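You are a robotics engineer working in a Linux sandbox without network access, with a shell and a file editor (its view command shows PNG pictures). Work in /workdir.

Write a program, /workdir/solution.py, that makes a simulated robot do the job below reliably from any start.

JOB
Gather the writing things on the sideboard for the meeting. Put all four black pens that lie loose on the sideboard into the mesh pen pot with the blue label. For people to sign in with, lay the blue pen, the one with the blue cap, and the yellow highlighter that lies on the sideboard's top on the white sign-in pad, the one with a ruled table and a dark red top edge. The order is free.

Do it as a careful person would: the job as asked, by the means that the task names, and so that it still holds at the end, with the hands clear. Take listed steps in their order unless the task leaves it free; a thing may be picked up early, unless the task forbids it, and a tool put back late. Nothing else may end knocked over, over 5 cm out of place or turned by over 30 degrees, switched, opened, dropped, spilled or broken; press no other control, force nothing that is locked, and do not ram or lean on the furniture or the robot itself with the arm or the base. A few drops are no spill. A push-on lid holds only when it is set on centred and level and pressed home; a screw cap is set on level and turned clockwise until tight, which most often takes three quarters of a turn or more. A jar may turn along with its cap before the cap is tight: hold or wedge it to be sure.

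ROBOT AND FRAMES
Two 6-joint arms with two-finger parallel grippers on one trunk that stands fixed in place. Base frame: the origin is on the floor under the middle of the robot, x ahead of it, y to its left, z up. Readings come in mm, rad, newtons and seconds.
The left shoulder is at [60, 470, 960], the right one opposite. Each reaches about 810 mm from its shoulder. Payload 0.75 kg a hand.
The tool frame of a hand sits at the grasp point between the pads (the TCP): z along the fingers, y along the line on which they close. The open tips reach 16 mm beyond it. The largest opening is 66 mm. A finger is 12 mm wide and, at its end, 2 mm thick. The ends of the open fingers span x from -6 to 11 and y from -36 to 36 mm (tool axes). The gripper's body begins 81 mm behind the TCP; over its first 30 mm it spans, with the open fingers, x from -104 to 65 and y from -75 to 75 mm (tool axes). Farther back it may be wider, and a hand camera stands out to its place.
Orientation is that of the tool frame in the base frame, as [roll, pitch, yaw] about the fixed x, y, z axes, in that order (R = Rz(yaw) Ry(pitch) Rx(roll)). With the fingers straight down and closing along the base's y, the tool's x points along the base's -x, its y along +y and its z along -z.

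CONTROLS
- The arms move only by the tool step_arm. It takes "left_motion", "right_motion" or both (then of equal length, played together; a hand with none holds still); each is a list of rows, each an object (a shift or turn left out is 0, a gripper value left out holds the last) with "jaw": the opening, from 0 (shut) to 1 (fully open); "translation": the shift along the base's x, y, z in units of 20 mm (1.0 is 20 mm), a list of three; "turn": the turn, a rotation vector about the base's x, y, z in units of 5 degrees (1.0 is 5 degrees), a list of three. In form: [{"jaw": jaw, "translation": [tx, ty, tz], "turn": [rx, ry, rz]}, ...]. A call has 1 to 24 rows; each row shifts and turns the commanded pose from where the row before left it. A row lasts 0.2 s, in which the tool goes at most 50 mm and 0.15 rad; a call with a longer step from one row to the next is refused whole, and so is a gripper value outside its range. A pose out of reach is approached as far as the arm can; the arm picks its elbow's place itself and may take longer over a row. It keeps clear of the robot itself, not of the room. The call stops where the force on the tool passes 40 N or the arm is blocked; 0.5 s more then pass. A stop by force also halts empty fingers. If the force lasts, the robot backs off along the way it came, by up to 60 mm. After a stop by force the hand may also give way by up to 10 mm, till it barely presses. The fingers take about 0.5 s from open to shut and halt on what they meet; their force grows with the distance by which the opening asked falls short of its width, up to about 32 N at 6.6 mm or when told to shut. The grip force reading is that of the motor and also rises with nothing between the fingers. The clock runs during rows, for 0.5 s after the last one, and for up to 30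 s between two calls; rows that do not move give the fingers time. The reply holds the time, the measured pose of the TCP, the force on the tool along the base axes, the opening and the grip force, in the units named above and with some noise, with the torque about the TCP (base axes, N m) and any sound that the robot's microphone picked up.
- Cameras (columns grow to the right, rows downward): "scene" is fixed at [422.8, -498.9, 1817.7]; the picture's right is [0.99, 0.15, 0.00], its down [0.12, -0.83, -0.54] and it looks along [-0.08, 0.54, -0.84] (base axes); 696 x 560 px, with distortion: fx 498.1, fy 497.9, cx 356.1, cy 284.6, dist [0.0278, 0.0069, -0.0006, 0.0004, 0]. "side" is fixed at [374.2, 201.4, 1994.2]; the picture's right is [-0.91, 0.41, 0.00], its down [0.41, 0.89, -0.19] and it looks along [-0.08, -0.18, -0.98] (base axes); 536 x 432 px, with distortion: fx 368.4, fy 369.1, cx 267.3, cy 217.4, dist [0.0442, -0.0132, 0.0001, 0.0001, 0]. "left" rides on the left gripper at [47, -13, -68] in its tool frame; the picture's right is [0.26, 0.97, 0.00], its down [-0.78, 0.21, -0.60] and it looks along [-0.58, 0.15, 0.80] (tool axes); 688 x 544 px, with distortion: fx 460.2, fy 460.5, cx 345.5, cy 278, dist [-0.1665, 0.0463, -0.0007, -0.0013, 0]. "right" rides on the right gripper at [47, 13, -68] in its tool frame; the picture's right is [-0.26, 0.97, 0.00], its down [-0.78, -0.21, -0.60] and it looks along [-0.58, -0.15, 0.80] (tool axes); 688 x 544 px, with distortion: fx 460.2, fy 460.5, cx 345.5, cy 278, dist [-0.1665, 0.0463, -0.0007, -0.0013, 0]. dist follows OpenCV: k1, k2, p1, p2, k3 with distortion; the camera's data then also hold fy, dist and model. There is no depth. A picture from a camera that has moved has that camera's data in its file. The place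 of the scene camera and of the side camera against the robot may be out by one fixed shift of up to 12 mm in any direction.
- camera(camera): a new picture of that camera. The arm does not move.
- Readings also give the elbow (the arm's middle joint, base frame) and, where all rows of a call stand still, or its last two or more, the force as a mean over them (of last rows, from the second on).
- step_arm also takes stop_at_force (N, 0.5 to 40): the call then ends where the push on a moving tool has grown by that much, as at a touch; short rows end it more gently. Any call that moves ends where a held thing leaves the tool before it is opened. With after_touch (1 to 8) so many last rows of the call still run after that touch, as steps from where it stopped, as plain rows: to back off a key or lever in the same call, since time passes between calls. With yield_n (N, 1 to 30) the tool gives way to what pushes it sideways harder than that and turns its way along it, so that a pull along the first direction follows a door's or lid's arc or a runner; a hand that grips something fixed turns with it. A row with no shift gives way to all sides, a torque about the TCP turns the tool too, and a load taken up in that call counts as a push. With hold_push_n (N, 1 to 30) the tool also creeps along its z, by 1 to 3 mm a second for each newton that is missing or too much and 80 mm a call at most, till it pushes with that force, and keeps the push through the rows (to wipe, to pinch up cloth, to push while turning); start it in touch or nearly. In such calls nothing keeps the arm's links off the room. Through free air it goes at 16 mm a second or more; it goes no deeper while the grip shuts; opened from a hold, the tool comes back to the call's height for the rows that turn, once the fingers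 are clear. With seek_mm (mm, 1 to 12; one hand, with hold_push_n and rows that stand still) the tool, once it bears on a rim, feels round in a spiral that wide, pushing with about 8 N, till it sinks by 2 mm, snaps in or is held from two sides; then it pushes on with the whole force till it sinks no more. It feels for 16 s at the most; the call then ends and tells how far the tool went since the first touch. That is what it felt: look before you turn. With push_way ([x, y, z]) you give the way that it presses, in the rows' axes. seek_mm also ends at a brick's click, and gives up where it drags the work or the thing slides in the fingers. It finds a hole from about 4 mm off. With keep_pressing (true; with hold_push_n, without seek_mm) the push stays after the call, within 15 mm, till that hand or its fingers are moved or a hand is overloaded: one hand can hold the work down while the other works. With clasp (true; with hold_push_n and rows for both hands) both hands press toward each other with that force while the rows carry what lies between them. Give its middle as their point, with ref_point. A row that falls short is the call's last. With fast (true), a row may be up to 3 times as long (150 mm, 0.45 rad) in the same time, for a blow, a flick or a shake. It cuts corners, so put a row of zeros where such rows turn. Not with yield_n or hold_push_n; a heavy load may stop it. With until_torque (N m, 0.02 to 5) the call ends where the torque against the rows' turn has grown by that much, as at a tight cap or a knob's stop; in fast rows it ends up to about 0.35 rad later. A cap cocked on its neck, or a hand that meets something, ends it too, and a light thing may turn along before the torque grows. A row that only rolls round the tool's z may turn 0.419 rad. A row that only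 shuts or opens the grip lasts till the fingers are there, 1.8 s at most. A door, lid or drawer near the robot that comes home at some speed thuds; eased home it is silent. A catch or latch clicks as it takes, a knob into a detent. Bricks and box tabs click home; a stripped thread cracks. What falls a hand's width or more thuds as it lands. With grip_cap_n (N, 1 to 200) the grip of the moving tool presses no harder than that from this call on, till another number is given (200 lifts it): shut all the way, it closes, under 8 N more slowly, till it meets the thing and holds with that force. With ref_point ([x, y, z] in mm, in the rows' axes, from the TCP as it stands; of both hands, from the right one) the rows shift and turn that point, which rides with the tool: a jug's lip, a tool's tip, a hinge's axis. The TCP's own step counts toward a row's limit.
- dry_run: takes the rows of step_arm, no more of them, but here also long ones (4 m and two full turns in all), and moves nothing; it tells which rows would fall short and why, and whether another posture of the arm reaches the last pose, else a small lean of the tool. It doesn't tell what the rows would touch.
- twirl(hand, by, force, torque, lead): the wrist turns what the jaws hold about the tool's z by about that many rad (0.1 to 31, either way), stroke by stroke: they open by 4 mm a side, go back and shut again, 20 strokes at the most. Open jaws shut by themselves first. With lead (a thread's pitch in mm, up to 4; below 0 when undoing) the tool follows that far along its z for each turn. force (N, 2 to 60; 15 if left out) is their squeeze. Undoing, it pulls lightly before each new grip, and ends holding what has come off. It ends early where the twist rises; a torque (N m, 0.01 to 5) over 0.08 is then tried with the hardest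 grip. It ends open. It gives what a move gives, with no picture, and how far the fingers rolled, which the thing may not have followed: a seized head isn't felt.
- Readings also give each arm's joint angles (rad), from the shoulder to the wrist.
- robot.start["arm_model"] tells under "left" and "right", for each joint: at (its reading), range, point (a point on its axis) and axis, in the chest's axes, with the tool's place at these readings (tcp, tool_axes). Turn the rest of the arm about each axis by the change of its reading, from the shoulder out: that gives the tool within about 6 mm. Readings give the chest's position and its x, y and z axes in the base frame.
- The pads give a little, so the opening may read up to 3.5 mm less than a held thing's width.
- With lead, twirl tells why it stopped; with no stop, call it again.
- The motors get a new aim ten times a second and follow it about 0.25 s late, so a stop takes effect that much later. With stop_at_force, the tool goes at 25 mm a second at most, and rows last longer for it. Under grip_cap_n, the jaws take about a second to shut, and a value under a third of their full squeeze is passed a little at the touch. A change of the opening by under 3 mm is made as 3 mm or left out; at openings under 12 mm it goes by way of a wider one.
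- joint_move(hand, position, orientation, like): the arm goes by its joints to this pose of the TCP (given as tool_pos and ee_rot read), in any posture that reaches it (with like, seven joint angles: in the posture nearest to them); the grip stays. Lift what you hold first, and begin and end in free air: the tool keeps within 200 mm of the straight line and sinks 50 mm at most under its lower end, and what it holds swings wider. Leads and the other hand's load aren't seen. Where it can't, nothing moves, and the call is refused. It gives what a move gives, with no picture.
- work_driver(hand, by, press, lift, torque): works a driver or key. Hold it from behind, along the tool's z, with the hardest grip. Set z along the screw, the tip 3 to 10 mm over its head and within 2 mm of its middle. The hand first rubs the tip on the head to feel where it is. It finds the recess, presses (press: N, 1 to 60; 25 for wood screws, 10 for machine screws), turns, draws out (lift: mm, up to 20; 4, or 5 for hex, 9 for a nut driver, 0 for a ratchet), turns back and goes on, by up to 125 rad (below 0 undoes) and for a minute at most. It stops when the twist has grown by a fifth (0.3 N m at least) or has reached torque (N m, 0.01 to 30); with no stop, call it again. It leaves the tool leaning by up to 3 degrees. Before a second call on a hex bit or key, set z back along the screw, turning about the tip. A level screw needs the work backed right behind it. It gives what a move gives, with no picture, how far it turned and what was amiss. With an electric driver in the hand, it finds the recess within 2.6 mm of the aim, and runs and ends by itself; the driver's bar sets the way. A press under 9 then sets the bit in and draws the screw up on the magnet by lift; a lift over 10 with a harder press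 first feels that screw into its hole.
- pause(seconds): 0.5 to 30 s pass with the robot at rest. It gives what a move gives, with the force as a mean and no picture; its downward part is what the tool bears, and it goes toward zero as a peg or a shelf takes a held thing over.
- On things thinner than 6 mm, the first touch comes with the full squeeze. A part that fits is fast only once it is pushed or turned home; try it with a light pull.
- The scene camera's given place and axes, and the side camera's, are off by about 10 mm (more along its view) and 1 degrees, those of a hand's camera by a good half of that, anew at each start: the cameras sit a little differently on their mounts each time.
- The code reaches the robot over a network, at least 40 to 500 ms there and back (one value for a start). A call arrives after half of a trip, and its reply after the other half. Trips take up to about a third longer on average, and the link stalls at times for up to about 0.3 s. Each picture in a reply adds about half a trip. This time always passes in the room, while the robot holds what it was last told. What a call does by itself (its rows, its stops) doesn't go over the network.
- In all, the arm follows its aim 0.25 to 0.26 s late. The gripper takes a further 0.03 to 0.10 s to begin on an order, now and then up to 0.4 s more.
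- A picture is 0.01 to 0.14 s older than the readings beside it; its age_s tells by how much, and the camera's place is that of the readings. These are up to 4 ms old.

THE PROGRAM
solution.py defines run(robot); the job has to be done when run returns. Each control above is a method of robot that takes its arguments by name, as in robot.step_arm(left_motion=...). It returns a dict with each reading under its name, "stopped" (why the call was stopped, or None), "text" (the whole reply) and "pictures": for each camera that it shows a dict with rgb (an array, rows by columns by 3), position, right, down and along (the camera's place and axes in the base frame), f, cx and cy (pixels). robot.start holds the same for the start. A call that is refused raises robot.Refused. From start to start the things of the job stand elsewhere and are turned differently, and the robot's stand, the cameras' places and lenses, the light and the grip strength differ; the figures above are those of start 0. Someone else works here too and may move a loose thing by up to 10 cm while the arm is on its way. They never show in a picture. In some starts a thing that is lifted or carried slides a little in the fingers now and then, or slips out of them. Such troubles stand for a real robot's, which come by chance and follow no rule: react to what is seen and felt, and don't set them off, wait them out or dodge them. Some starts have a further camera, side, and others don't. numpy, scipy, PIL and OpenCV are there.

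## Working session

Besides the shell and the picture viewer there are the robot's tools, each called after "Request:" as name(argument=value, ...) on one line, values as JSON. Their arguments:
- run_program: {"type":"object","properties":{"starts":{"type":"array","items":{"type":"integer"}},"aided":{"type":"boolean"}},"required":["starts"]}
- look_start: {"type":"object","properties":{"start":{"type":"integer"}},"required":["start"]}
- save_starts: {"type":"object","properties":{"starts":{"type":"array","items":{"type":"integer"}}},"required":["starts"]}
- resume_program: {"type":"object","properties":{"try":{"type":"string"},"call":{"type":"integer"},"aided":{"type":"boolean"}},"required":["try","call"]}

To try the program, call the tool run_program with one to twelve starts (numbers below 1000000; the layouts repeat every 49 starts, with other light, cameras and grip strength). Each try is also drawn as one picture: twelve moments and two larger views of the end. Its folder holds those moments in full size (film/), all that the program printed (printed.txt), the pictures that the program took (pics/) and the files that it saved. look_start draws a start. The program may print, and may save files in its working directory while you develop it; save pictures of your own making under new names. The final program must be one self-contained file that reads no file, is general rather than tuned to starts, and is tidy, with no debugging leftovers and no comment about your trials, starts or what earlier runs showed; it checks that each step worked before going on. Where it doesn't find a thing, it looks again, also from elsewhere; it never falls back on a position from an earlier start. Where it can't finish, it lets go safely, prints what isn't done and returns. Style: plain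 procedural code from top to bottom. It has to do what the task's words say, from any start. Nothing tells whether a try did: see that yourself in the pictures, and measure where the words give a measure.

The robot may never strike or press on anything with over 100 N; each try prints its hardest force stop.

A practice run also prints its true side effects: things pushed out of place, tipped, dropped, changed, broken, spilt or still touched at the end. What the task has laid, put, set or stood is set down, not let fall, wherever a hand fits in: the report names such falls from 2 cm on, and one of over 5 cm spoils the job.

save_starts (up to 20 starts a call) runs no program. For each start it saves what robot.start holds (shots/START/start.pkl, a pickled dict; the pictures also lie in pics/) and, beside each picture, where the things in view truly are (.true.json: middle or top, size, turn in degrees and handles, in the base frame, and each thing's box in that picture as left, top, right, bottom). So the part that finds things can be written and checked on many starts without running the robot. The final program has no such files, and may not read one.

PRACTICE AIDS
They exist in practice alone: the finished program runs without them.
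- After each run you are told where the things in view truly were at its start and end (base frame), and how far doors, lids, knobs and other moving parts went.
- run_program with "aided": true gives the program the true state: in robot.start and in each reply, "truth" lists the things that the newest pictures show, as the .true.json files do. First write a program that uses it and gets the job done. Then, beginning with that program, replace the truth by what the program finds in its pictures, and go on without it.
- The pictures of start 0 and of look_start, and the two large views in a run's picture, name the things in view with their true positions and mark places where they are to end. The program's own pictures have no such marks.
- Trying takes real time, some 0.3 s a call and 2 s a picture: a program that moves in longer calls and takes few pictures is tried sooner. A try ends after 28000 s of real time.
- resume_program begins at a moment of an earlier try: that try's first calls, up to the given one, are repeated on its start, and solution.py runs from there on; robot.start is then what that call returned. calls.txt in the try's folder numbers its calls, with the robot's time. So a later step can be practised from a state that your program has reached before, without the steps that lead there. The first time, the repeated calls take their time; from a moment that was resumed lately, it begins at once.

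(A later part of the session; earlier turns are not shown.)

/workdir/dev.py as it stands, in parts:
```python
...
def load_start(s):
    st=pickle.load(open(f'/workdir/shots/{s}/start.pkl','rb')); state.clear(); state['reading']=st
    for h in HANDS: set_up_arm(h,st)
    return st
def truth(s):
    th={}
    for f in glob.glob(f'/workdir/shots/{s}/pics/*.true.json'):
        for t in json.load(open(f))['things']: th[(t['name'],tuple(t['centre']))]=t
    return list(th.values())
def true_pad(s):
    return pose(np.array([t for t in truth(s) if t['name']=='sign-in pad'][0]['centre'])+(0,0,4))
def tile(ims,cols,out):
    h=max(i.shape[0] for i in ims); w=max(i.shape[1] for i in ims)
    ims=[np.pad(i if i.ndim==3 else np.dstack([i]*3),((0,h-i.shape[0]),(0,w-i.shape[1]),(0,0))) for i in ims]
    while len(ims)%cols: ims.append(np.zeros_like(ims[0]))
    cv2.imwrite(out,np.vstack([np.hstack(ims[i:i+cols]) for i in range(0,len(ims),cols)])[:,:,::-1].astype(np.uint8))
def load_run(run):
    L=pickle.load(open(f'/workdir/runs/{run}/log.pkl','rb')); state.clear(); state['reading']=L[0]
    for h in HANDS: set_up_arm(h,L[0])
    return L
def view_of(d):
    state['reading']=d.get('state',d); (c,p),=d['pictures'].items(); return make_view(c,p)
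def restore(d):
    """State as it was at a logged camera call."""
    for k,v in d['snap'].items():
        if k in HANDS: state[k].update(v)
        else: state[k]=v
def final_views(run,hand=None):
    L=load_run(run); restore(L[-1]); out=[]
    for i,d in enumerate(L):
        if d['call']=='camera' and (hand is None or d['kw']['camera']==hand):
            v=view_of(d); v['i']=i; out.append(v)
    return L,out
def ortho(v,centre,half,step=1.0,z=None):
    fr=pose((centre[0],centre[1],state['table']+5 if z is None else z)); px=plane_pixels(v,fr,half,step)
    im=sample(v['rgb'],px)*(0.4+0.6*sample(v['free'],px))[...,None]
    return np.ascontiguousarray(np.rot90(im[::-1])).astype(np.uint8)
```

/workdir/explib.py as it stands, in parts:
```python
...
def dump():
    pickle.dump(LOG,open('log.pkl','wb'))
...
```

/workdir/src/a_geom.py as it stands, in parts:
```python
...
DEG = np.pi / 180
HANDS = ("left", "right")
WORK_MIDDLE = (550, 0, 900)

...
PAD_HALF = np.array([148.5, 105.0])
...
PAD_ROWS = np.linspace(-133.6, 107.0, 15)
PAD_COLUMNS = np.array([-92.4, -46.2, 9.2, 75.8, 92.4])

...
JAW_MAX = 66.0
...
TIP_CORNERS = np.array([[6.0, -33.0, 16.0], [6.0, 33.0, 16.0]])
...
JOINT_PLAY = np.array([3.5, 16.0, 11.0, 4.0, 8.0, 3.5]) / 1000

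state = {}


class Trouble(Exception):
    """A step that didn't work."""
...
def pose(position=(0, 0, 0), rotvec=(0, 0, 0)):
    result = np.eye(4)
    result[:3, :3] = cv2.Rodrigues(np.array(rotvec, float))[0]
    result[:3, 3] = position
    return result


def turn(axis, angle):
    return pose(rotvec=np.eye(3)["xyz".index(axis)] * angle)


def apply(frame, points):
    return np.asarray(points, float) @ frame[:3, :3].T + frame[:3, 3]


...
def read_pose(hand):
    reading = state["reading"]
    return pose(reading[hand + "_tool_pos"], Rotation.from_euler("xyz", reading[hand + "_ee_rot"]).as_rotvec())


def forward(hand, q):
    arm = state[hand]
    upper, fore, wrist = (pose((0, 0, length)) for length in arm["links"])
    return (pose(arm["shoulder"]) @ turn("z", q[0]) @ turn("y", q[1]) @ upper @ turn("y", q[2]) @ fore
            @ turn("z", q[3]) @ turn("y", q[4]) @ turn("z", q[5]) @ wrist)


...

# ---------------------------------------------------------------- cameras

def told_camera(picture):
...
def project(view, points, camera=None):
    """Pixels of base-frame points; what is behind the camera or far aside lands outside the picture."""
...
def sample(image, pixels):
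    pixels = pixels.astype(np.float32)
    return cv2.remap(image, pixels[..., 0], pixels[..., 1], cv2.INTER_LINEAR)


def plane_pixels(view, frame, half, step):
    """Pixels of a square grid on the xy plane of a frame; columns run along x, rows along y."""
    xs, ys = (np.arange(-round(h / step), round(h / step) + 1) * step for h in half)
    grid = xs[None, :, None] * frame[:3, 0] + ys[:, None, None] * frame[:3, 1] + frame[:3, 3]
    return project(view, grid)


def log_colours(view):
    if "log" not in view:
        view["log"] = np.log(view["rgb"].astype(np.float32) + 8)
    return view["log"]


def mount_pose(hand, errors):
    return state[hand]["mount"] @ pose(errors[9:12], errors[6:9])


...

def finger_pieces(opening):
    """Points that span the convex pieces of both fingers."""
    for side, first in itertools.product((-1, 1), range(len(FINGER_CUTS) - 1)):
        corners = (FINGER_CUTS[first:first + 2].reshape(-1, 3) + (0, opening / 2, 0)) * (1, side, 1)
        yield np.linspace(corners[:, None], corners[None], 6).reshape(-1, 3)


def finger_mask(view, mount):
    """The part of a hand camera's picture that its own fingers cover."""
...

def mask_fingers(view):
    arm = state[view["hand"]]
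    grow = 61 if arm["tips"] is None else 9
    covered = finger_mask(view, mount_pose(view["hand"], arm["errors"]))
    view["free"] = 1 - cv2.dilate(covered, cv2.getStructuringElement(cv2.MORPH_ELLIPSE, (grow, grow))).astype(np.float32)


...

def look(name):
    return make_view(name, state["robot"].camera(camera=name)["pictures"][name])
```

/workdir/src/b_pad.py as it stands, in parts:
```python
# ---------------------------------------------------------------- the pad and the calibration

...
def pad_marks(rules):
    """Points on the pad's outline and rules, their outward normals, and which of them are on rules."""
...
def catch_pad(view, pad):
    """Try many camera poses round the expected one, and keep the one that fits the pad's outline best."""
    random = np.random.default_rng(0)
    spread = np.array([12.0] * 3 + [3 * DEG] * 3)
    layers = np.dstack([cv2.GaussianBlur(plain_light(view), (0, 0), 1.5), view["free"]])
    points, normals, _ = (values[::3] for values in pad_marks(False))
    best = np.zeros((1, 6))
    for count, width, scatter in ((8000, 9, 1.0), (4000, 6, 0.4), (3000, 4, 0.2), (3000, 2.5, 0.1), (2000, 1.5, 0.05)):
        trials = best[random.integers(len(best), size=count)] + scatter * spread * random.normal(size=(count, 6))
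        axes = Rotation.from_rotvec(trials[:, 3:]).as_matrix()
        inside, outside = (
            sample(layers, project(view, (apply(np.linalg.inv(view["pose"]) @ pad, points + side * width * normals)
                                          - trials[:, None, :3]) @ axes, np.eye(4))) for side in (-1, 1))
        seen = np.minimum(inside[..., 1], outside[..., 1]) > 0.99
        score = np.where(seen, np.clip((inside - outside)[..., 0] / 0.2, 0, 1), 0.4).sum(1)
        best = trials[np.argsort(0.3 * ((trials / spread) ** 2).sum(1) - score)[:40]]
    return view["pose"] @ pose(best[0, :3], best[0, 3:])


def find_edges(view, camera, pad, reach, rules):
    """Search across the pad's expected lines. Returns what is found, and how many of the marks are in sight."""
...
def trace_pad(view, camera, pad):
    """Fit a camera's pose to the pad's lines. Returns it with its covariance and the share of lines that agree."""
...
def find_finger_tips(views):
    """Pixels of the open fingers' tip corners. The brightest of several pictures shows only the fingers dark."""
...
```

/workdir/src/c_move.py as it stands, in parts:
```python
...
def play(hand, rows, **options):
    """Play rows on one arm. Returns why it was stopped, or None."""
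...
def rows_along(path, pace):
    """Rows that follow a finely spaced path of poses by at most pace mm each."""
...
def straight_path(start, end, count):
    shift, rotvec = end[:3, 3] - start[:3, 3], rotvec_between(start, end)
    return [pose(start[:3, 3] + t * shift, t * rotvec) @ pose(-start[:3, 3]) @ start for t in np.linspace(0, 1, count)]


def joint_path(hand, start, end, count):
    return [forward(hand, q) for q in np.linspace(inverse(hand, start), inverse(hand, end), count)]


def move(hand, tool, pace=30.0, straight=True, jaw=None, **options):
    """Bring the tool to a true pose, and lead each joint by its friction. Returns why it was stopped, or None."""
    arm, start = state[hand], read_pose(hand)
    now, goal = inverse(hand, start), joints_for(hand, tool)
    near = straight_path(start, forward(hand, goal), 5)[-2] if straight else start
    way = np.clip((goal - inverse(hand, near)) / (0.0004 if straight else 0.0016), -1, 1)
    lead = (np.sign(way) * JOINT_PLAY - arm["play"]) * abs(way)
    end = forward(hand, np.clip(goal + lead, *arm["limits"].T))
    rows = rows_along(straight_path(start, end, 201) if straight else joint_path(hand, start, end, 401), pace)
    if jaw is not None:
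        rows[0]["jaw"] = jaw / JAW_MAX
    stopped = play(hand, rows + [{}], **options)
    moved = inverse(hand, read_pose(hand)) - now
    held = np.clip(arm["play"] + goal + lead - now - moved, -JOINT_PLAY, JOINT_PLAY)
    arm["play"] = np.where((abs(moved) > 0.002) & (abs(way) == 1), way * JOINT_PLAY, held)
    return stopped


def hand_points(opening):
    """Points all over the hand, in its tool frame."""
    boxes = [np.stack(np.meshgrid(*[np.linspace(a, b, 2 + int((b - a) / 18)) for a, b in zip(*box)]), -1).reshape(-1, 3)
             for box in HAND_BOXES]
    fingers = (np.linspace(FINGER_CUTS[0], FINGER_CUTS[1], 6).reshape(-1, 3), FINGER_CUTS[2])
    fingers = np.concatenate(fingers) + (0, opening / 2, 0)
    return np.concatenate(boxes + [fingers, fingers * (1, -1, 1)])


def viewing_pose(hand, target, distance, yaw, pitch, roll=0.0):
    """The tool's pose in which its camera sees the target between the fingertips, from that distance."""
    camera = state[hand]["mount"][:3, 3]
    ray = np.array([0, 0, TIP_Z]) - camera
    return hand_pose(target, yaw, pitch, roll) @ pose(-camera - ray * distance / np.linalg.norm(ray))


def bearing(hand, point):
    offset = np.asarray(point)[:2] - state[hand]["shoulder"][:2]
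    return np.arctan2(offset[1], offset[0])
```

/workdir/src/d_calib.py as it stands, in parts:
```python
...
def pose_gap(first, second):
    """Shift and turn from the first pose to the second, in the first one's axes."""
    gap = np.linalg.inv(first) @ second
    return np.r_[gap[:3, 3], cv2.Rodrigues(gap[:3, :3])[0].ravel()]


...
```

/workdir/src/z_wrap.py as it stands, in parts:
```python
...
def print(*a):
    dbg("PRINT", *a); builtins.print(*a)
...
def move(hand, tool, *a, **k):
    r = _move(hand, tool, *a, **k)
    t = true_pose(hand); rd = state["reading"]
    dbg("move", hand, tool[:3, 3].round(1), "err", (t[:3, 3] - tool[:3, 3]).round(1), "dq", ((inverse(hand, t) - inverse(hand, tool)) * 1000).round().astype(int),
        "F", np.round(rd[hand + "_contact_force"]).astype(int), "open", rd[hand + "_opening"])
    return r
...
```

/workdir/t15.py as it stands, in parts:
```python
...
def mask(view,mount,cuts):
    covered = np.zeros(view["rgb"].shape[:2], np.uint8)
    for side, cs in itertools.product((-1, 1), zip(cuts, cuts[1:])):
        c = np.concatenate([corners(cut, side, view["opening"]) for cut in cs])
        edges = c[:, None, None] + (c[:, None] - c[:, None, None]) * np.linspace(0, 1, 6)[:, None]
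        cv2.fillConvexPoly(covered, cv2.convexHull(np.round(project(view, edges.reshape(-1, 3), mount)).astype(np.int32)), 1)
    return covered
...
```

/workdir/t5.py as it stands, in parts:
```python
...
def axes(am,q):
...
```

View /workdir/v/b.png

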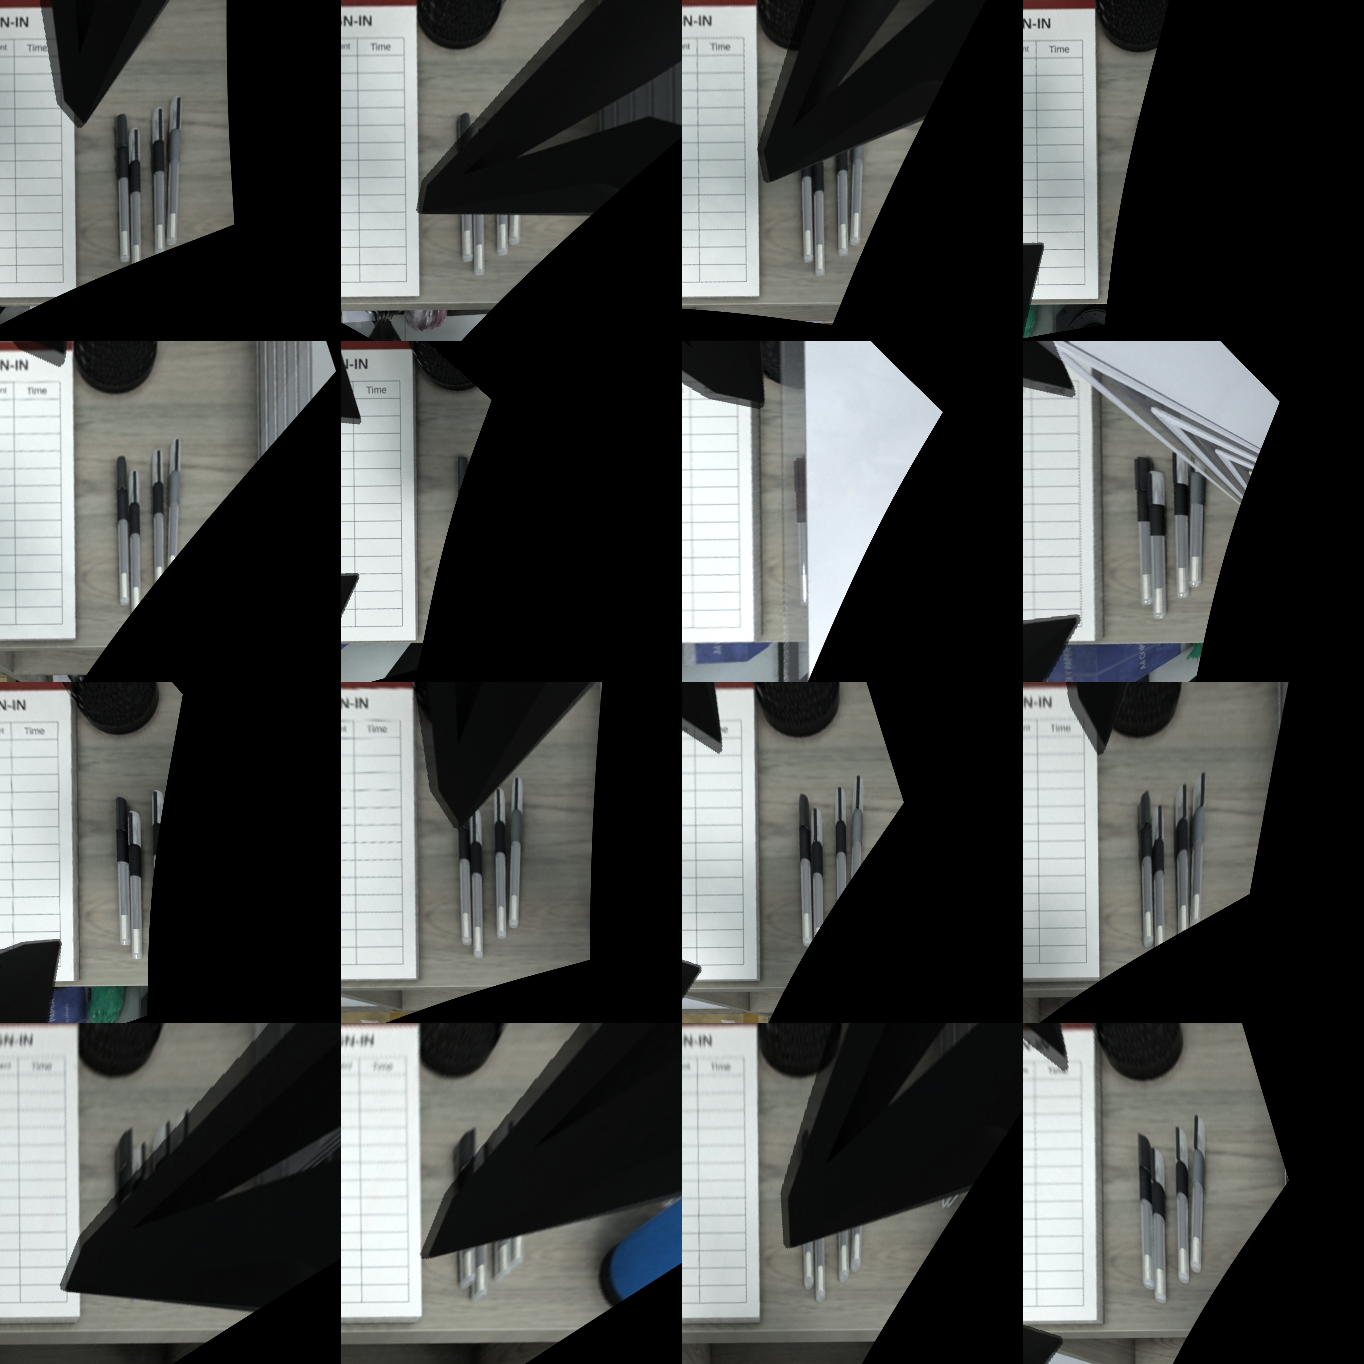

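```bash
cd /workdir; cat > t20.py <<'E'
from dev import *
def torques(hand,q):
    # gravity torque about each joint, rough masses
    arm=state[hand]; u,f,w=arm['links']
    F=[pose(arm['shoulder'])@turn('z',q[0])]; F.append(F[0]@turn('y',q[1])); F.append(F[1]@pose((0,0,u))@turn('y',q[2]))
    F.append(F[2]@pose((0,0,f))@turn('z',q[3])); F.append(F[3]@turn('y',q[4])); F.append(F[4]@turn('z',q[5]))
    ax=[2,1,1,2,1,2]; ms=[(1,0.8,apply(F[1],(0,0,200))),(2,0.7,apply(F[2],(0,0,170))),(5,0.9,apply(F[5],(-8,0,70)))]
    return np.array([sum(np.cross((c-F[j][:3,3])/1000,(0,0,-9.8*m))@F[j][:3,ax[j]] for k,m,c in ms if k>=j) for j in range(6)])
for run,tp in (('006_start4',(610,-121,908)),('006_start12',(510,-71,908))):
  L=load_run(run); restore(L[-1]); V=L[-1]['views']
  for h in ('right','left'):
    cams=[d for d in L if d['call']=='camera' and d['kw']['camera']==h]
    for v in V[h]:
        d=min(cams,key=lambda d:np.abs(view_of(d)['q']-v['q']).sum()); v['play']=d['snap'][h]['play']/JOINT_PLAY; v['tau']=torques(h,v['q'])
    for name,on in (('base',(0,0,0,0)),('flex',(1,0,0,0)),('lash',(0,1,0,0)),('shift',(0,0,1,0)),('flex+shift',(1,0,1,0)),('all',(1,1,1,1))):
        sp=np.r_[[0.03,0.03,0.03,0.05,0.05,0.06]+[0.012]*3+[5.0]*3,np.array([1e-9,.01,.01,.03,.03,1e-9])*on[0]+1e-9,np.full(6,0.004)*on[1]+1e-9,np.full(3,5.)*on[2]+1e-9,np.full(3,3.)*on[3]+1e-9]
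        l0=state[h]['links'].copy()
        def res(x):
            x=x*sp; m=mount_pose(h,x); state[h]['links']=l0+x[27:30]
            r=[v['weight']@pose_gap(pose(tp)@v['over pad'],pose(x[24:27])@forward(h,v['q']+x[:6]+x[12:18]*v['tau']+x[18:24]*v['play'])@m) for v in V[h]]
            state[h]['links']=l0
            return np.r_[np.concatenate(r),(project(view_of(cams[0]) if 0 else v0,TIP_CORNERS,m)-state[h]['tips']).ravel(),x/sp]
        v0=view_of(cams[0])
        f=least_squares(res,np.zeros(30)); x=f.x*sp
        print(run,h,'%-10s'%name,'%.1f'%(2*f.cost),(x[:6]*1000).round(),x[9:12].round(1),*[a for a,o in zip([(x[13:17]*1000).round(1),(x[18:24]*1000).round(1),x[24:27].round(1),x[27:30].round(1)],on) if o])
E
python t20.py
```

```text
006_start4 right base       115.4 [ 41.   4.   2. -94. -15.  87.] [1.9 3.6 2.5]
006_start4 right flex       111.5 [ 41.   4. -11. -93. -13.  87.] [1.9 3.5 2.7] [ 0.   3.1  7.5 -5.4]
006_start4 right lash       107.0 [ 41.   4.   2. -93. -15.  87.] [2.  3.6 2.5] [ 0.  -0.5 -0.1  1.2  1.7  0.5]
006_start4 right shift      59.1 [ 30.   8.  -4. -93. -15.  78.] [1.3 3.9 2.8] [-4.8  4.2 -0.2]
006_start4 right flex+shift 56.5 [ 30.  11. -20. -93. -14.  78.] [1.3 3.9 2.9] [-0.2  3.7  2.  -3. ] [-5.   4.   0.1]
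006_start4 right all        36.8 [ 31.  -2. -14. -94. -15.  79.] [1.2 4.  3.2] [1.1 2.9 0.  9.2] [-0.2 -0.9  0.3  0.4  0.6  0. ] [-9.3  0.8  1.1] [1.9 4.1 4.6]
006_start4 left base       24.4 [-23.   9.  -7.  78.  11.  -2.] [-1.   2.6 -6.6]
006_start4 left flex       24.2 [-23.   8. -12.  79.  10.  -2.] [-1.   2.6 -6.6] [ 0.1  1.2 -0.8  3.5]
006_start4 left lash       23.4 [-23.   9.  -8.  78.  11.  -2.] [-1.   2.6 -6.6] [-0.1 -0.1  0.3  0.2  0.   0.3]
006_start4 left shift      20.0 [-27.   3.  -5.  79.  14.  -5.] [-1.2  2.6 -6.9] [ 2.6  0.4 -2. ]
006_start4 left flex+shift 19.6 [-27.  -1.  -8.  79.  13.  -5.] [-1.1  2.6 -6.9] [0.4 1.1 2.6 2.5] [ 2.8  0.1 -2.2]
006_start4 left all        16.1 [-27.   2.  -9.  78.  12.  -5.] [-1.1  2.6 -7. ] [0.4 0.8 5.8 4.8] [ 0.1 -0.1  0.3  0.2  0.1  0.2] [1.8 1.4 0.5] [ 0.1 -0.1  2.6]
006_start12 right base       54.1 [-3.  4. -3.  2.  8. 25.] [-0.   2.3 -6.6]
006_start12 right flex       51.7 [-3.  6. -5.  2.  8. 26.] [-0.   2.3 -6.6] [-0.4  0.5  1.3 -0.6]
006_start12 right lash       47.6 [-3.  4. -3.  2.  8. 26.] [-0.   2.3 -6.7] [-0.6 -0.2  0.8  0.6  1.3  0.1]
006_start12 right shift      49.2 [-1.  2. -2.  2.  9. 27.] [ 0.1  2.3 -7. ] [ 1.4 -0.2 -0.8]
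006_start12 right flex+shift 47.9 [-1.  4. -0.  2.  9. 27.] [ 0.1  2.2 -6.9] [-0.3 -0.5  2.6  0. ] [ 1.3 -0.3 -0.6]
006_start12 right all        33.6 [-1. -5. 14.  2.  7. 27.] [ 0.1  2.3 -6.5] [ 0.4 -2.9  4.1 11.2] [-0.4 -0.5 -0.   0.5  0.6  0.2] [-1.2 -2.5  1. ] [1.1 3.4 3.1]
006_start12 left base       312.4 [ 40.  11. -10. -56.  54.  71.] [5.1 5.2 5.2]
006_start12 left flex       303.4 [ 40.  19.  -8. -56.  54.  71.] [5.1 5.2 5. ] [-1.1 -0.6 -3.7 -4.4]
006_start12 left lash       278.5 [ 40.  11.  -9. -54.  52.  69.] [5.2 5.4 4.8] [-1.6 -1.7 -1.5 -0.3  1.9  0.8]
006_start12 left shift      59.1 [ 16.   6.  -6. -56.  55.  52.] [3.5 4.9 4.8] [11.9  6.8 -0.8]
006_start12 left flex+shift 56.3 [ 16.  12. -13. -56.  56.  52.] [3.5 4.9 4.8] [-0.6  1.6  0.6 -4.4] [11.7  7.1 -0.4]
006_start12 left all        39.5 [ 16.   4.  -4. -56.  54.  52.] [3.5 4.9 5.2] [0.1 0.3 0.3 2.6] [-0.7 -0.3 -0.   0.4  0.7  0.2] [ 8.6 10.8  0. ] [1.7 3.8 3.2]
```

```bash
cd /workdir; cat > t21.py <<'E'
from dev import *
print([t for t in truth(0) if t['name']=='sign-in pad'])
st=load_start(12)
for s in (0,4,12,17):
    st=load_start(s); print(s,[(state[h]['shoulder'],state[h]['links']) for h in HANDS])
acc={}
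for run in ('006_start4','006_start12'):
  L,vs=final_views(run)
  for v in vs:
    cam,cov,sh=trace_pad(v,v['pose'],state['pad'])
    if sh<0.8: continue
    (pts,px,ac),_=find_edges(v,cam,state['pad'],2,True)
    loc=apply(np.linalg.inv(state['pad']),pts)
    r=((px-project(v,pts,cam))*ac).sum(1)
    P,N,R=pad_marks(True)
    for l,p,rr,a in zip(loc,pts,r,ac):
        i=np.argmin(np.linalg.norm(P-l,axis=1)); n=N[i]
        sc=((project(v,p+state['pad'][:3,:3]@n,cam)-project(v,p,cam))*a).sum()
        ax=0 if abs(n[0])>0 else 1
        if abs(rr)<1.5: acc.setdefault((ax,round(P[i][ax],1),bool(R[i,0])),[]).append((rr/sc*n[ax],sc))
for k in sorted(acc):
    a=np.array(acc[k]); print(k,len(a),'%.2f'%np.average(a[:,0],weights=a[:,1]**2),'%.2f'%a[:,0].std())
E
python t21.py
```

```text
[{'name': 'sign-in pad', 'centre': [510.0, -21.0, 904.0], 'size': [210.0, 297.0, 8.0], 'yaw': -90.0, 'tilt': 0, 'foot_top_z': [900.0, 908.0]}]
0 [(array([ 60. , 470.1, 960.1]), array([305.81, 299.93, 199.71])), (array([  60. , -469.9,  960.1]), array([305.83, 300.03, 199.81]))]
4 [(array([ 60. , 470. , 960.2]), array([305.85, 299.97, 199.8 ])), (array([  60. , -470. ,  960.2]), array([305.81, 299.97, 199.69]))]
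12 [(array([ 60. , 469.9, 960.1]), array([305.84, 300.05, 199.81])), (array([  60. , -470.1,  960.1]), array([305.88, 300.06, 199.81]))]
17 [(array([ 60. , 469.9, 959.8]), array([305.84, 300.01, 199.8 ])), (array([  60. , -470.1,  959.8]), array([305.82, 300.04, 199.81]))]
(0, np.float64(-148.5), False) 1392 0.23 0.30
(0, np.float64(-133.6), True) 907 -0.06 0.14
(0, np.float64(-116.4), True) 1028 -0.08 0.11
(0, np.float64(-99.2), True) 1106 0.02 0.09
(0, np.float64(-82.0), True) 1140 -0.06 0.09
(0, np.float64(-64.9), True) 1161 -0.06 0.08
(0, np.float64(-47.7), True) 1194 0.04 0.08
(0, np.float64(-30.5), True) 1194 -0.05 0.09
(0, np.float64(-13.3), True) 1197 0.06 0.10
(0, np.float64(3.9), True) 1195 0.05 0.10
(0, np.float64(21.1), True) 1194 -0.04 0.11
(0, np.float64(38.3), True) 1190 0.05 0.13
(0, np.float64(55.4), True) 1183 0.05 0.14
(0, np.float64(72.6), True) 1157 -0.04 0.15
(0, np.float64(89.8), True) 1029 0.01 0.24
(0, np.float64(107.0), True) 976 0.08 0.28
(0, np.float64(138.5), False) 2029 -0.06 0.23
(1, np.float64(-105.0), False) 3072 -0.02 0.29
(1, np.float64(-92.4), True) 2247 0.14 0.15
(1, np.float64(-46.2), True) 2384 0.08 0.11
(1, np.float64(9.2), True) 2397 -0.63 0.10
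(1, np.float64(75.8), True) 2264 -0.12 0.12
(1, np.float64(92.4), True) 2166 0.08 0.14
(1, np.float64(105.0), False) 2908 0.12 0.18
```

```bash
cd /workdir; cat > t19.py <<'E'
from dev import *
ims=[]
for run in ('006_start12','006_start4'):
    L,vs=final_views(run,'right')
    for k in ((0,4,9,15) if run[-1]=='2' else (0,8,11,13)):
        ims.append(np.clip(ortho(vs[k],state['pad'][:2,3]+(-35,-175),(100,56),1/3)*1.4,0,255))
tile(ims,4,'v/b.png')
E
python t19.py
```

```text
(no output)
```

View /workdir/v/b.png

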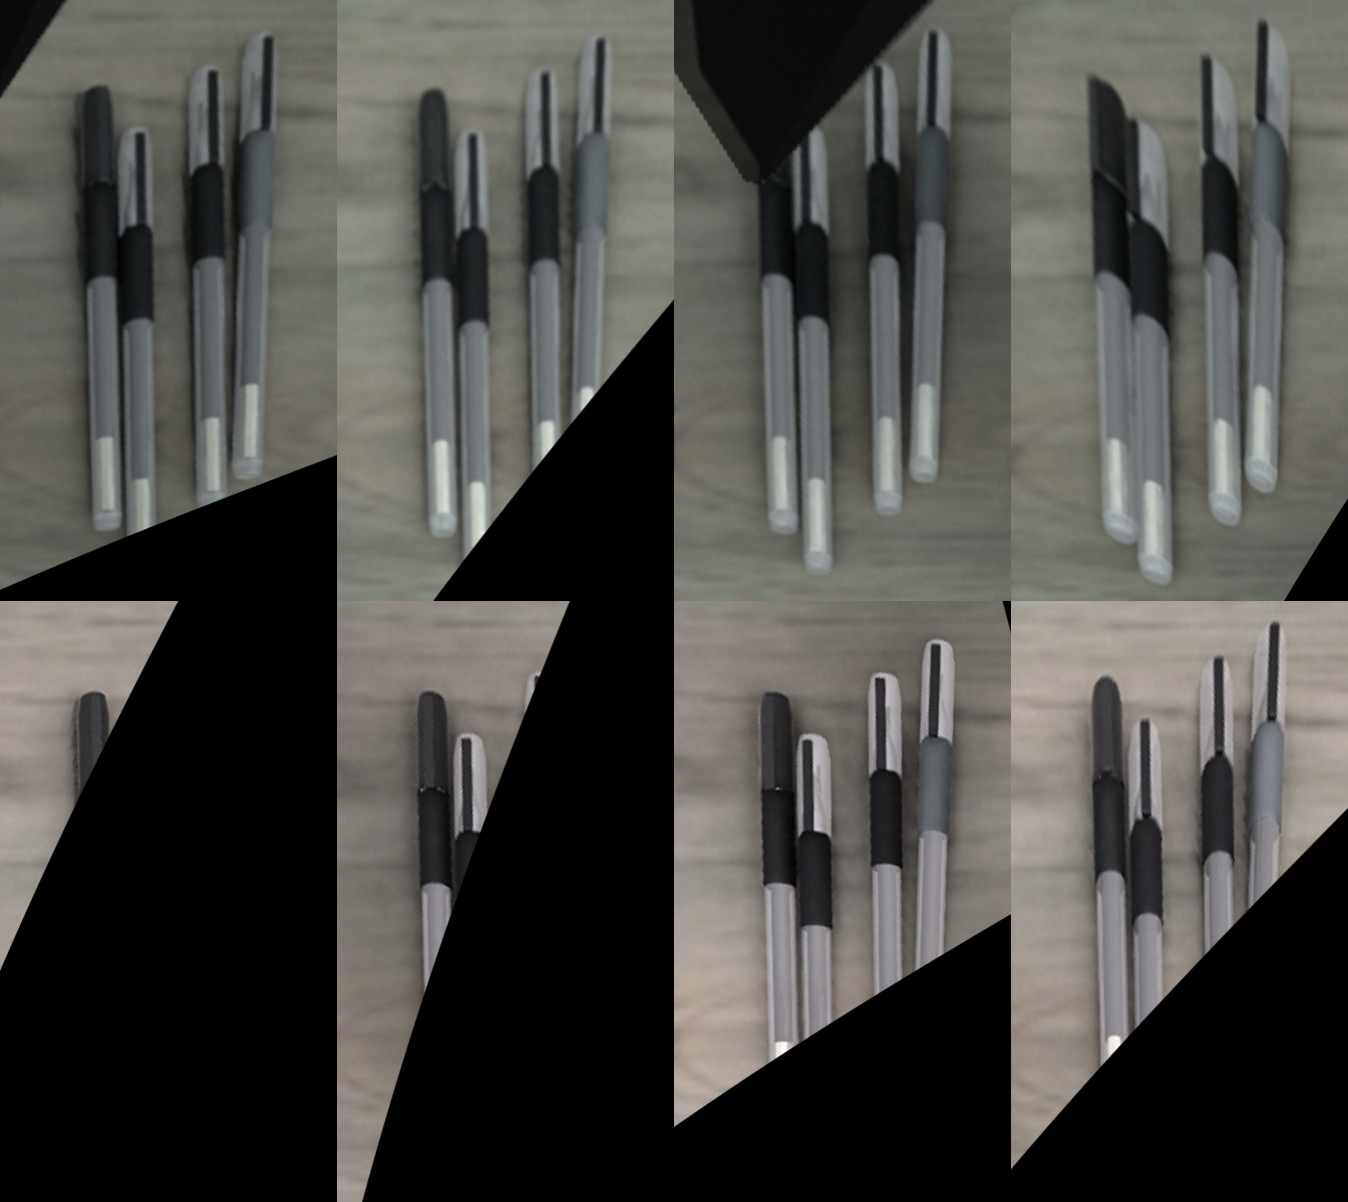

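```bash
cd /workdir; python - <<'E'
s=open('/workdir/src/a_geom.py').read()
s=s.replace("[-92.4, -46.2, 9.2, 75.8, 92.4]","[-92.3, -46.1, 8.5, 75.7, 92.5]")
a=s.index('def forward('); b=s.index('# ---------------------------------------------------------------- cameras')
s=s[:a]+'''def forward(shape, q):
    """The tool's pose at joint angles q. An arm's shape is its shoulder's place and its three links' lengths."""
    upper, fore, wrist = (pose((0, 0, length)) for length in shape[3:])
    return (pose(shape[:3], (0, 0, q[0])) @ turn("y", q[1]) @ upper @ turn("y", q[2]) @ fore
            @ turn("z", q[3]) @ turn("y", q[4]) @ turn("z", q[5]) @ wrist)


def inverse(shape, tool):
    """Joint angles with the elbow up. Out of reach, the arm comes out straight."""
    upper, fore, wrist = shape[3:]
    span = tool[:3, 3] - wrist * tool[:3, 2] - shape[:3]
    bend = np.arccos(np.clip((span @ span - upper ** 2 - fore ** 2) / (2 * upper * fore), -1, 1))
    swing = np.arctan2(span[1], span[0])
    lean = np.arctan2(np.hypot(*span[:2]), span[2]) - np.arctan2(fore * np.sin(bend), upper + fore * np.cos(bend))
    rest = (turn("z", swing) @ turn("y", lean + bend)).T[:3, :3] @ tool[:3, :3]
    return np.array([swing, lean, bend, np.arctan2(rest[1, 2], rest[0, 2]),
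                     np.arccos(np.clip(rest[2, 2], -1, 1)), np.arctan2(rest[2, 1], -rest[2, 0])])


def read_joints(hand):
    return inverse(state[hand]["shape"], read_pose(hand))


def set_up_arm(hand, start):
    """Take the arm's shape, its joint limits and its camera's mount from the start data."""
    model = start["arm_model"][hand]
    points = np.array(model["point"] + [model["tcp"]])[[1, 3, 5, 7]]
    shape = np.r_[points[0] + start["chest position"], np.linalg.norm(np.diff(points, axis=0), axis=1)]
    arm = state[hand] = {"shape": shape, "errors": np.zeros(18), "play": np.zeros(6), "views": [], "tips": None}
    limits = np.delete(model["range"], 2, axis=0)
    limits[1:3] += (read_joints(hand) - np.delete(model["at"], 2))[1:3, None]
    limits[2, 0] = 0.3   # clear of the straight elbow
    limits[4, 0] = 0.25  # and of the straight wrist
    arm["limits"] = limits
    arm["mount"] = np.linalg.inv(read_pose(hand)) @ told_camera(start["pictures"][hand])["pose"]


def pose_at(hand, q, errors=None):
    """Where the tool really is at these joint readings."""
    errors = state[hand]["errors"] if errors is None else errors
    return forward(state[hand]["shape"] + errors[6:12], q + errors[:6])


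def true_pose(hand):
    return pose_at(hand, read_joints(hand))


def joints_for(hand, tool):
    errors = state[hand]["errors"]
    return inverse(state[hand]["shape"] + errors[6:12], tool) - errors[:6]


def joint_margin(hand, tool):
    q, limits = joints_for(hand, tool), state[hand]["limits"]
    return min((q - limits[:, 0]).min(), (limits[:, 1] - q).min())


'''+s[b:]
a=s.index('def mount_pose('); b=s.index('def finger_pieces')
s=s[:a]+'''def mount_pose(hand, errors=None):
    errors = state[hand]["errors"] if errors is None else errors
    return state[hand]["mount"] @ pose(errors[12:15], errors[15:])


'''+s[b:]
a=s.index('def mask_fingers('); b=s.index('def look(')
s=s[:a]+'''def place_view(view):
    """Give a hand camera's picture the pose and the finger mask that follow from the present calibration."""
    hand = view["hand"]
    view["pose"] = pose_at(hand, view["q"]) @ mount_pose(hand)
    brush = cv2.getStructuringElement(cv2.MORPH_ELLIPSE, (61, 61) if state[hand]["tips"] is None else (9, 9))
    view["free"] = 1 - cv2.dilate(finger_mask(view, mount_pose(hand)), brush).astype(np.float32)


def make_view(name, picture):
    view = told_camera(picture)
    if name in HANDS:
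        tool = view["pose"] @ np.linalg.inv(state[name]["mount"])
        view.update(hand=name, q=inverse(state[name]["shape"], tool), opening=state["reading"][name + "_opening"])
        place_view(view)
    else:
        view["pose"] = state.get(name, view["pose"])
    return view


'''+s[b:]
s=s.replace('''state = {}
''','''# How far an arm may differ from its readings: joint angles, shoulder, links, and the camera's shift and turn.
ARM_SPREAD = np.array([0.04, 0.03, 0.03, 0.05, 0.05, 0.06] + [30.0, 30.0, 15.0] + [3.0] * 3 + [5.0] * 3 + [0.012] * 3)

state = {}
''')
open('/workdir/src/a_geom.py','w').write(s)

s=open('/workdir/src/c_move.py').read()
s=s.replace('''def joint_path(hand, start, end, count):
    return [forward(hand, q) for q in np.linspace(inverse(hand, start), inverse(hand, end), count)]


''','')
a=s.index('def move('); b=s.index('def hand_points')
s=s[:a]+'''def move(hand, tool, pace=30.0, straight=True, jaw=None, **options):
    """Bring the tool to a true pose, and lead each joint by its friction. Returns why it was stopped, or None."""
    arm, start, now, goal = state[hand], read_pose(hand), read_joints(hand), joints_for(hand, tool)
    shape = arm["shape"]
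    last_stretch = goal - (inverse(shape, straight_path(start, forward(shape, goal), 5)[-2]) if straight else now)
    way = np.clip(last_stretch / (0.0005 if straight else 0.002), -1, 1)
    aim = np.clip(goal + (np.sign(way) * JOINT_PLAY - arm["play"]) * abs(way), *arm["limits"].T)
    if straight:
        rows = rows_along(straight_path(start, forward(shape, aim), 201), pace)
    else:
        rows = rows_along([forward(shape, q) for q in np.linspace(now, aim, 401)], pace)
    if jaw is not None:
        rows[0]["jaw"] = jaw / JAW_MAX
    stopped = play(hand, rows + [{}], **options)
    reached = read_joints(hand)
    held = np.clip(arm["play"] + aim - reached, -JOINT_PLAY, JOINT_PLAY)
    arm["play"] = np.where((abs(reached - now) > 0.002) & (abs(way) == 1), way * JOINT_PLAY, held)
    return stopped


'''+s[b:]
s=s.replace('state[hand]["shoulder"][:2]','state[hand]["shape"][:2]')
open('/workdir/src/c_move.py','w').write(s)

s=open('/workdir/src/z_wrap.py').read()
s=s.replace("((inverse(hand, t) - inverse(hand, tool)) * 1000)","((read_joints(hand) - joints_for(hand, tool)) * 1000)")
open('/workdir/src/z_wrap.py','w').write(s)
s=open('/workdir/src/b_pad.py').read()
s=s.replace("spread = np.array([12.0] * 3 + [3 * DEG] * 3)","spread = np.array([15.0] * 3 + [3 * DEG] * 3)").replace("((8000, 9, 1.0)","((12000, 9, 1.0)").replace("the pad and the calibration","finding the pad")
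open('/workdir/src/b_pad.py','w').write(s)
E
cat > src/d_calib.py <<'E'
# ---------------------------------------------------------------- calibration

def pose_gap(first, second):
    """Shift and turn from the first pose to the second, in the first one's axes."""
    gap = np.linalg.inv(first) @ second
    return np.r_[gap[:3, 3], cv2.Rodrigues(gap[:3, :3])[0].ravel()]


def view_misfit(view, errors):
    hand = view["hand"]
    return view["weight"] @ pose_gap(view["traced"], pose_at(hand, view["q"], errors) @ mount_pose(hand, errors))


def fit_arm(hand):
    """Fit the arm's errors to its views of the pad and of its own fingertips. Returns the worst view's misfit."""
    arm = state[hand]

    def misfit(errors):
        parts = [view_misfit(view, errors) for view in arm["views"]] + [errors / ARM_SPREAD]
        if arm["tips"] is not None:
            parts.append((project(arm["views"][0], TIP_CORNERS, mount_pose(hand, errors)) - arm["tips"]).ravel())
        return np.concatenate(parts)

    arm["errors"] = least_squares(misfit, arm["errors"], x_scale=ARM_SPREAD, loss="soft_l1", f_scale=3, max_nfev=20).x
    return max(np.linalg.norm(view_misfit(view, arm["errors"])) for view in arm["views"])


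def note_pad(view, camera):
    """Trace the pad in a hand camera's picture. Tells whether its lines agree."""
    view["traced"], covariance, share = trace_pad(view, camera, state["pad"])
    covariance = covariance + np.diag([0.8 ** 2] * 3 + [(0.2 * DEG) ** 2] * 3)
    view["weight"] = np.linalg.inv(np.linalg.cholesky(covariance))
    return share >= 0.8


def high_enough(points):
    """Tells whether these points pass above whatever may stand beside the pad."""
    local = apply(np.linalg.inv(state["pad"]), points)
    beside = (abs(local[:, 1]) > PAD_HALF[1] + 110) & (local[:, 0] > -PAD_HALF[0] - 30)
    return (local[:, 2] > np.where(beside, TALLEST, 100)).all()


def calibration_poses(hand, count):
    """Reachable poses that look at the pad, as different from each other as may be."""
    ahead, points = bearing(hand, state["pad"][:3, 3]), hand_points(JAW_MAX)
    middle = state["pad"][:3, 3] - 25 * np.array([np.cos(ahead), np.sin(ahead), 0])
    options = [viewing_pose(hand, middle, distance, ahead + yaw * DEG, pitch * DEG, roll * DEG)
               for distance, pitch, yaw, roll in itertools.product(
                   (330, 260, 400), (0, 10, -15, 20, -30, 30), (0, -25, 25, -50, 50), (0, -18, 18))]
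    options = [tool for tool in options if joint_margin(hand, tool) > 0.08 and high_enough(apply(tool, points))]
    if len(options) < count:
        raise Trouble(f"the {hand} arm can't look at the pad")
    joints = np.array([joints_for(hand, tool) for tool in options]) * (2, 2, 2, 1, 1.5, 0.7)
    chosen = [0]
    while len(chosen) < count:
        chosen.append(np.linalg.norm(joints[:, None] - joints[chosen], axis=2).min(1).argmax())
    order = [chosen.pop(0)]
    while chosen:
        order.append(chosen.pop(np.linalg.norm(joints[chosen] - joints[order[-1]], axis=1).argmin()))
    return [options[i] for i in order]


def calibrate(hand, count):
    """Look at the pad from several poses and fit the arm to what it sees. Tells whether all agrees."""
    arm, pictures = state[hand], []
    arm.update(views=[], tips=None, errors=np.zeros(18))
    for tool in calibration_poses(hand, count):
        move(hand, tool, straight=False, jaw=JAW_MAX)
        pictures.append(look(hand))
        if note_pad(pictures[-1], catch_pad(pictures[-1], state["pad"])):
            arm["views"].append(pictures[-1])
            fit_arm(hand)
    if len(arm["views"]) < 5:
        return False
    arm["tips"] = find_finger_tips(pictures)
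    return arm["tips"] is not None and fit_arm(hand) < 5


E
sed -i 's/^WORK_MIDDLE = (550, 0, 900)/WORK_MIDDLE = (550, 0, 908)  # where the search for the pad begins\nTALLEST = 215.0  # height over the top that clears all things on it/' src/a_geom.py
cat > src/e_find.py <<'E'
# ---------------------------------------------------------------- finding things

def colour_layers(view):
    """Brightness, blueness and yellowness, each only where the picture is free, and that mask."""
    if "layers" not in view:
        red, green, blue = cv2.split(log_colours(view))
        layers = [(red + green + blue) / 3, blue - red, np.minimum(red, green) - blue, np.ones_like(red)]
        view["layers"] = np.dstack(layers) * view["free"][..., None]
    return view["layers"]


def strip_reader(flat, step):
    """Gives a function that reads, for every cell, the mean layers of a strip that lies at an offset from it."""
    means = {}

    def strip(first, last, aside=0.0, width=3.0):
        size = (2 * int((last - first) / step / 2) + 1, 2 * int(width / step / 2) + 1)
        if size not in means:
            total = cv2.blur(flat, size, borderType=cv2.BORDER_CONSTANT)
            means[size] = total[..., :3] / np.where(total[..., 3:] > 0.7, total[..., 3:], np.nan)
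        return np.roll(means[size], (-round(aside / step), -round((first + last) / 2 / step)), (0, 1))
    return strip


def pen_score(strip):
    """How well a gel pen fits with its tail at a cell: a white stub in a grey barrel, then a darker grip."""
    stub, barrel, grip = ([strip(x, x + 11)[..., 0] for x in starts] for starts in ((7, 18), (32, 52, 71), (87, 101)))
    walls = [strip(8, 27, side * 4.5, 1)[..., 0] for side in (-1, 1)]
    flanks = [abs(strip(87, 112, side * 3, 1) - strip(87, 112, side * 8.5, 1)).sum(2) for side in (-1, 1)]
    bright = np.minimum(*stub)
    cues = [(bright - barrel[0]) / 0.3, (bright - np.maximum(*walls)) / 0.25, (barrel[2] - np.maximum(*grip)) / 0.25,
            np.fmax(*flanks) / 0.25]
    uneven = np.ptp(barrel, axis=0) + abs(grip[0] - grip[1]) / 2 + abs(stub[0] - stub[1])
    return np.clip(np.min(cues, axis=0), -1, 1) + 0.1 * np.clip(cues, 0, 2).sum(0) - 1.5 * uneven


def search(view, score, frame, reach, yaws, step):
    """Score a thing at all places within reach of a frame, at these turns. Returns (score, pose) pairs, best first."""
    flat = sample(colour_layers(view), plane_pixels(view, frame, [reach + 130] * 2, step))
    middle, cells, found = flat.shape[0] // 2, int(reach / step), []
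    for yaw in yaws:
        turned = cv2.warpAffine(flat, cv2.getRotationMatrix2D((middle, middle), yaw / DEG, 1), flat.shape[:2])
        rim = int(14 / step)
        turned = turned[middle - cells - rim:middle + cells + rim + 1, middle - cells - rim:]
        scores = np.nan_to_num(score(strip_reader(turned, step)), nan=-9)[rim:-rim, rim:rim + 2 * cells + 1]
        for row, column in np.argwhere((scores > 0.2) & (scores == cv2.dilate(scores, np.ones((5, 5))))):
            found.append((scores[row, column], yaw, (column - cells) * step, (row - cells) * step))
    return [(value, frame @ turn("z", yaw) @ pose((x, y, 0))) for value, yaw, x, y in sorted(found, reverse=True)[:200]]


E
cat > dev2.py <<'E'
from dev import *
def recal(run):
    """Recalibrate old logs in the present model, in the true pad frame."""
    L=load_run(run); s=int(run.split('start')[1]); state['pad']=true_pad(s%49); state['table']=900; out=[]
    for h in ('right','left'):
        ds=[(i,d) for i,d in enumerate(L) if d.get('pictures') and 'state' in d and list(d['pictures'])==[h]]; pics=[]
        for i,d in ds:
            v=view_of(d)
            if v['opening']<60: continue
            pics.append(v)
            if note_pad(v,catch_pad(v,state['pad'])): state[h]['views'].append(v); fit_arm(h)
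        state[h]['tips']=find_finger_tips(pics); print(run,h,len(state[h]['views']),fit_arm(h),state[h]['errors'])
        for i,d in ds:
            v=view_of(d); v['i']=i; v['run']=run; v['pad']=state['pad']; v.pop('log',None); out.append(v)
    return out
if __name__=='__main__':
    V=[]
    for run in ('006_start4','006_start12','004_start0','004_start7','004_start17'): V+=recal(run)
    for v in V: v['free']=v['free'].astype(np.uint8)
    pickle.dump(V,open('views.pkl','wb'))
E
python dev2.py
```

```text
006_start4 right 15 1.5554745911883665 [ 0.03  0.   -0.   -0.09 -0.01  0.08 -9.43  0.74  0.62  2.67  3.66  4.93  1.24  4.01  3.25 -0.   -0.    0.01]
006_start4 left 16 1.0443673477962756 [-0.03  0.   -0.    0.08  0.01 -0.    1.61  1.55  0.15  0.23  0.41  2.27 -1.2   2.72 -7.22  0.01  0.   -0.  ]
006_start12 right 16 1.9343913265002157 [ 0.   -0.    0.    0.    0.01  0.03 -1.48 -3.24  0.74  1.73  3.03  3.79  0.17  2.4  -6.5  -0.    0.    0.01]
006_start12 left 16 2.077399754160643 [ 0.02  0.   -0.   -0.06  0.06  0.05  8.28 11.96  0.21  2.59  4.39  4.7   3.37  4.89  5.22 -0.02 -0.   -0.  ]
004_start0 right 7 1.7115090236757096 [-0.03  0.    0.    0.08 -0.03 -0.04 -8.93 -2.82  1.87 -1.01  1.1  -0.83  0.59 -0.09  7.58 -0.   -0.01  0.01]
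004_start0 left 6 1.2912440342928617 [-0.01  0.    0.    0.06  0.04 -0.03  5.01 -3.07 -1.88 -1.7   1.57 -1.05 -9.64 -3.46  1.99 -0.01 -0.01 -0.  ]
004_start7 right 7 1.7890310638001174 [ 0.01  0.   -0.   -0.01  0.   -0.12 -2.93  0.89 -1.47 -0.09  1.79 -0.12  2.61  0.37 -2.52  0.   -0.    0.01]
004_start7 left 7 1.1701974094292185 [-0.    0.    0.   -0.   -0.01  0.03 -3.65  0.71  0.24 -1.58  1.49 -1.12  0.42 -3.56 -3.71  0.   -0.   -0.01]
004_start17 right 6 1.5965451767801038 [ 0.    0.01 -0.01 -0.01  0.01 -0.02 -2.69  0.23 -0.91  0.17  1.15 -0.42  0.86  1.37 -8.51 -0.    0.01  0.  ]
004_start17 left 6 1.474393604842602 [ 0.01  0.01 -0.02 -0.06  0.03 -0.01  4.07  6.23  3.68 -0.6  -0.13 -0.07 -2.45  3.02  6.65  0.    0.   -0.  ]
```

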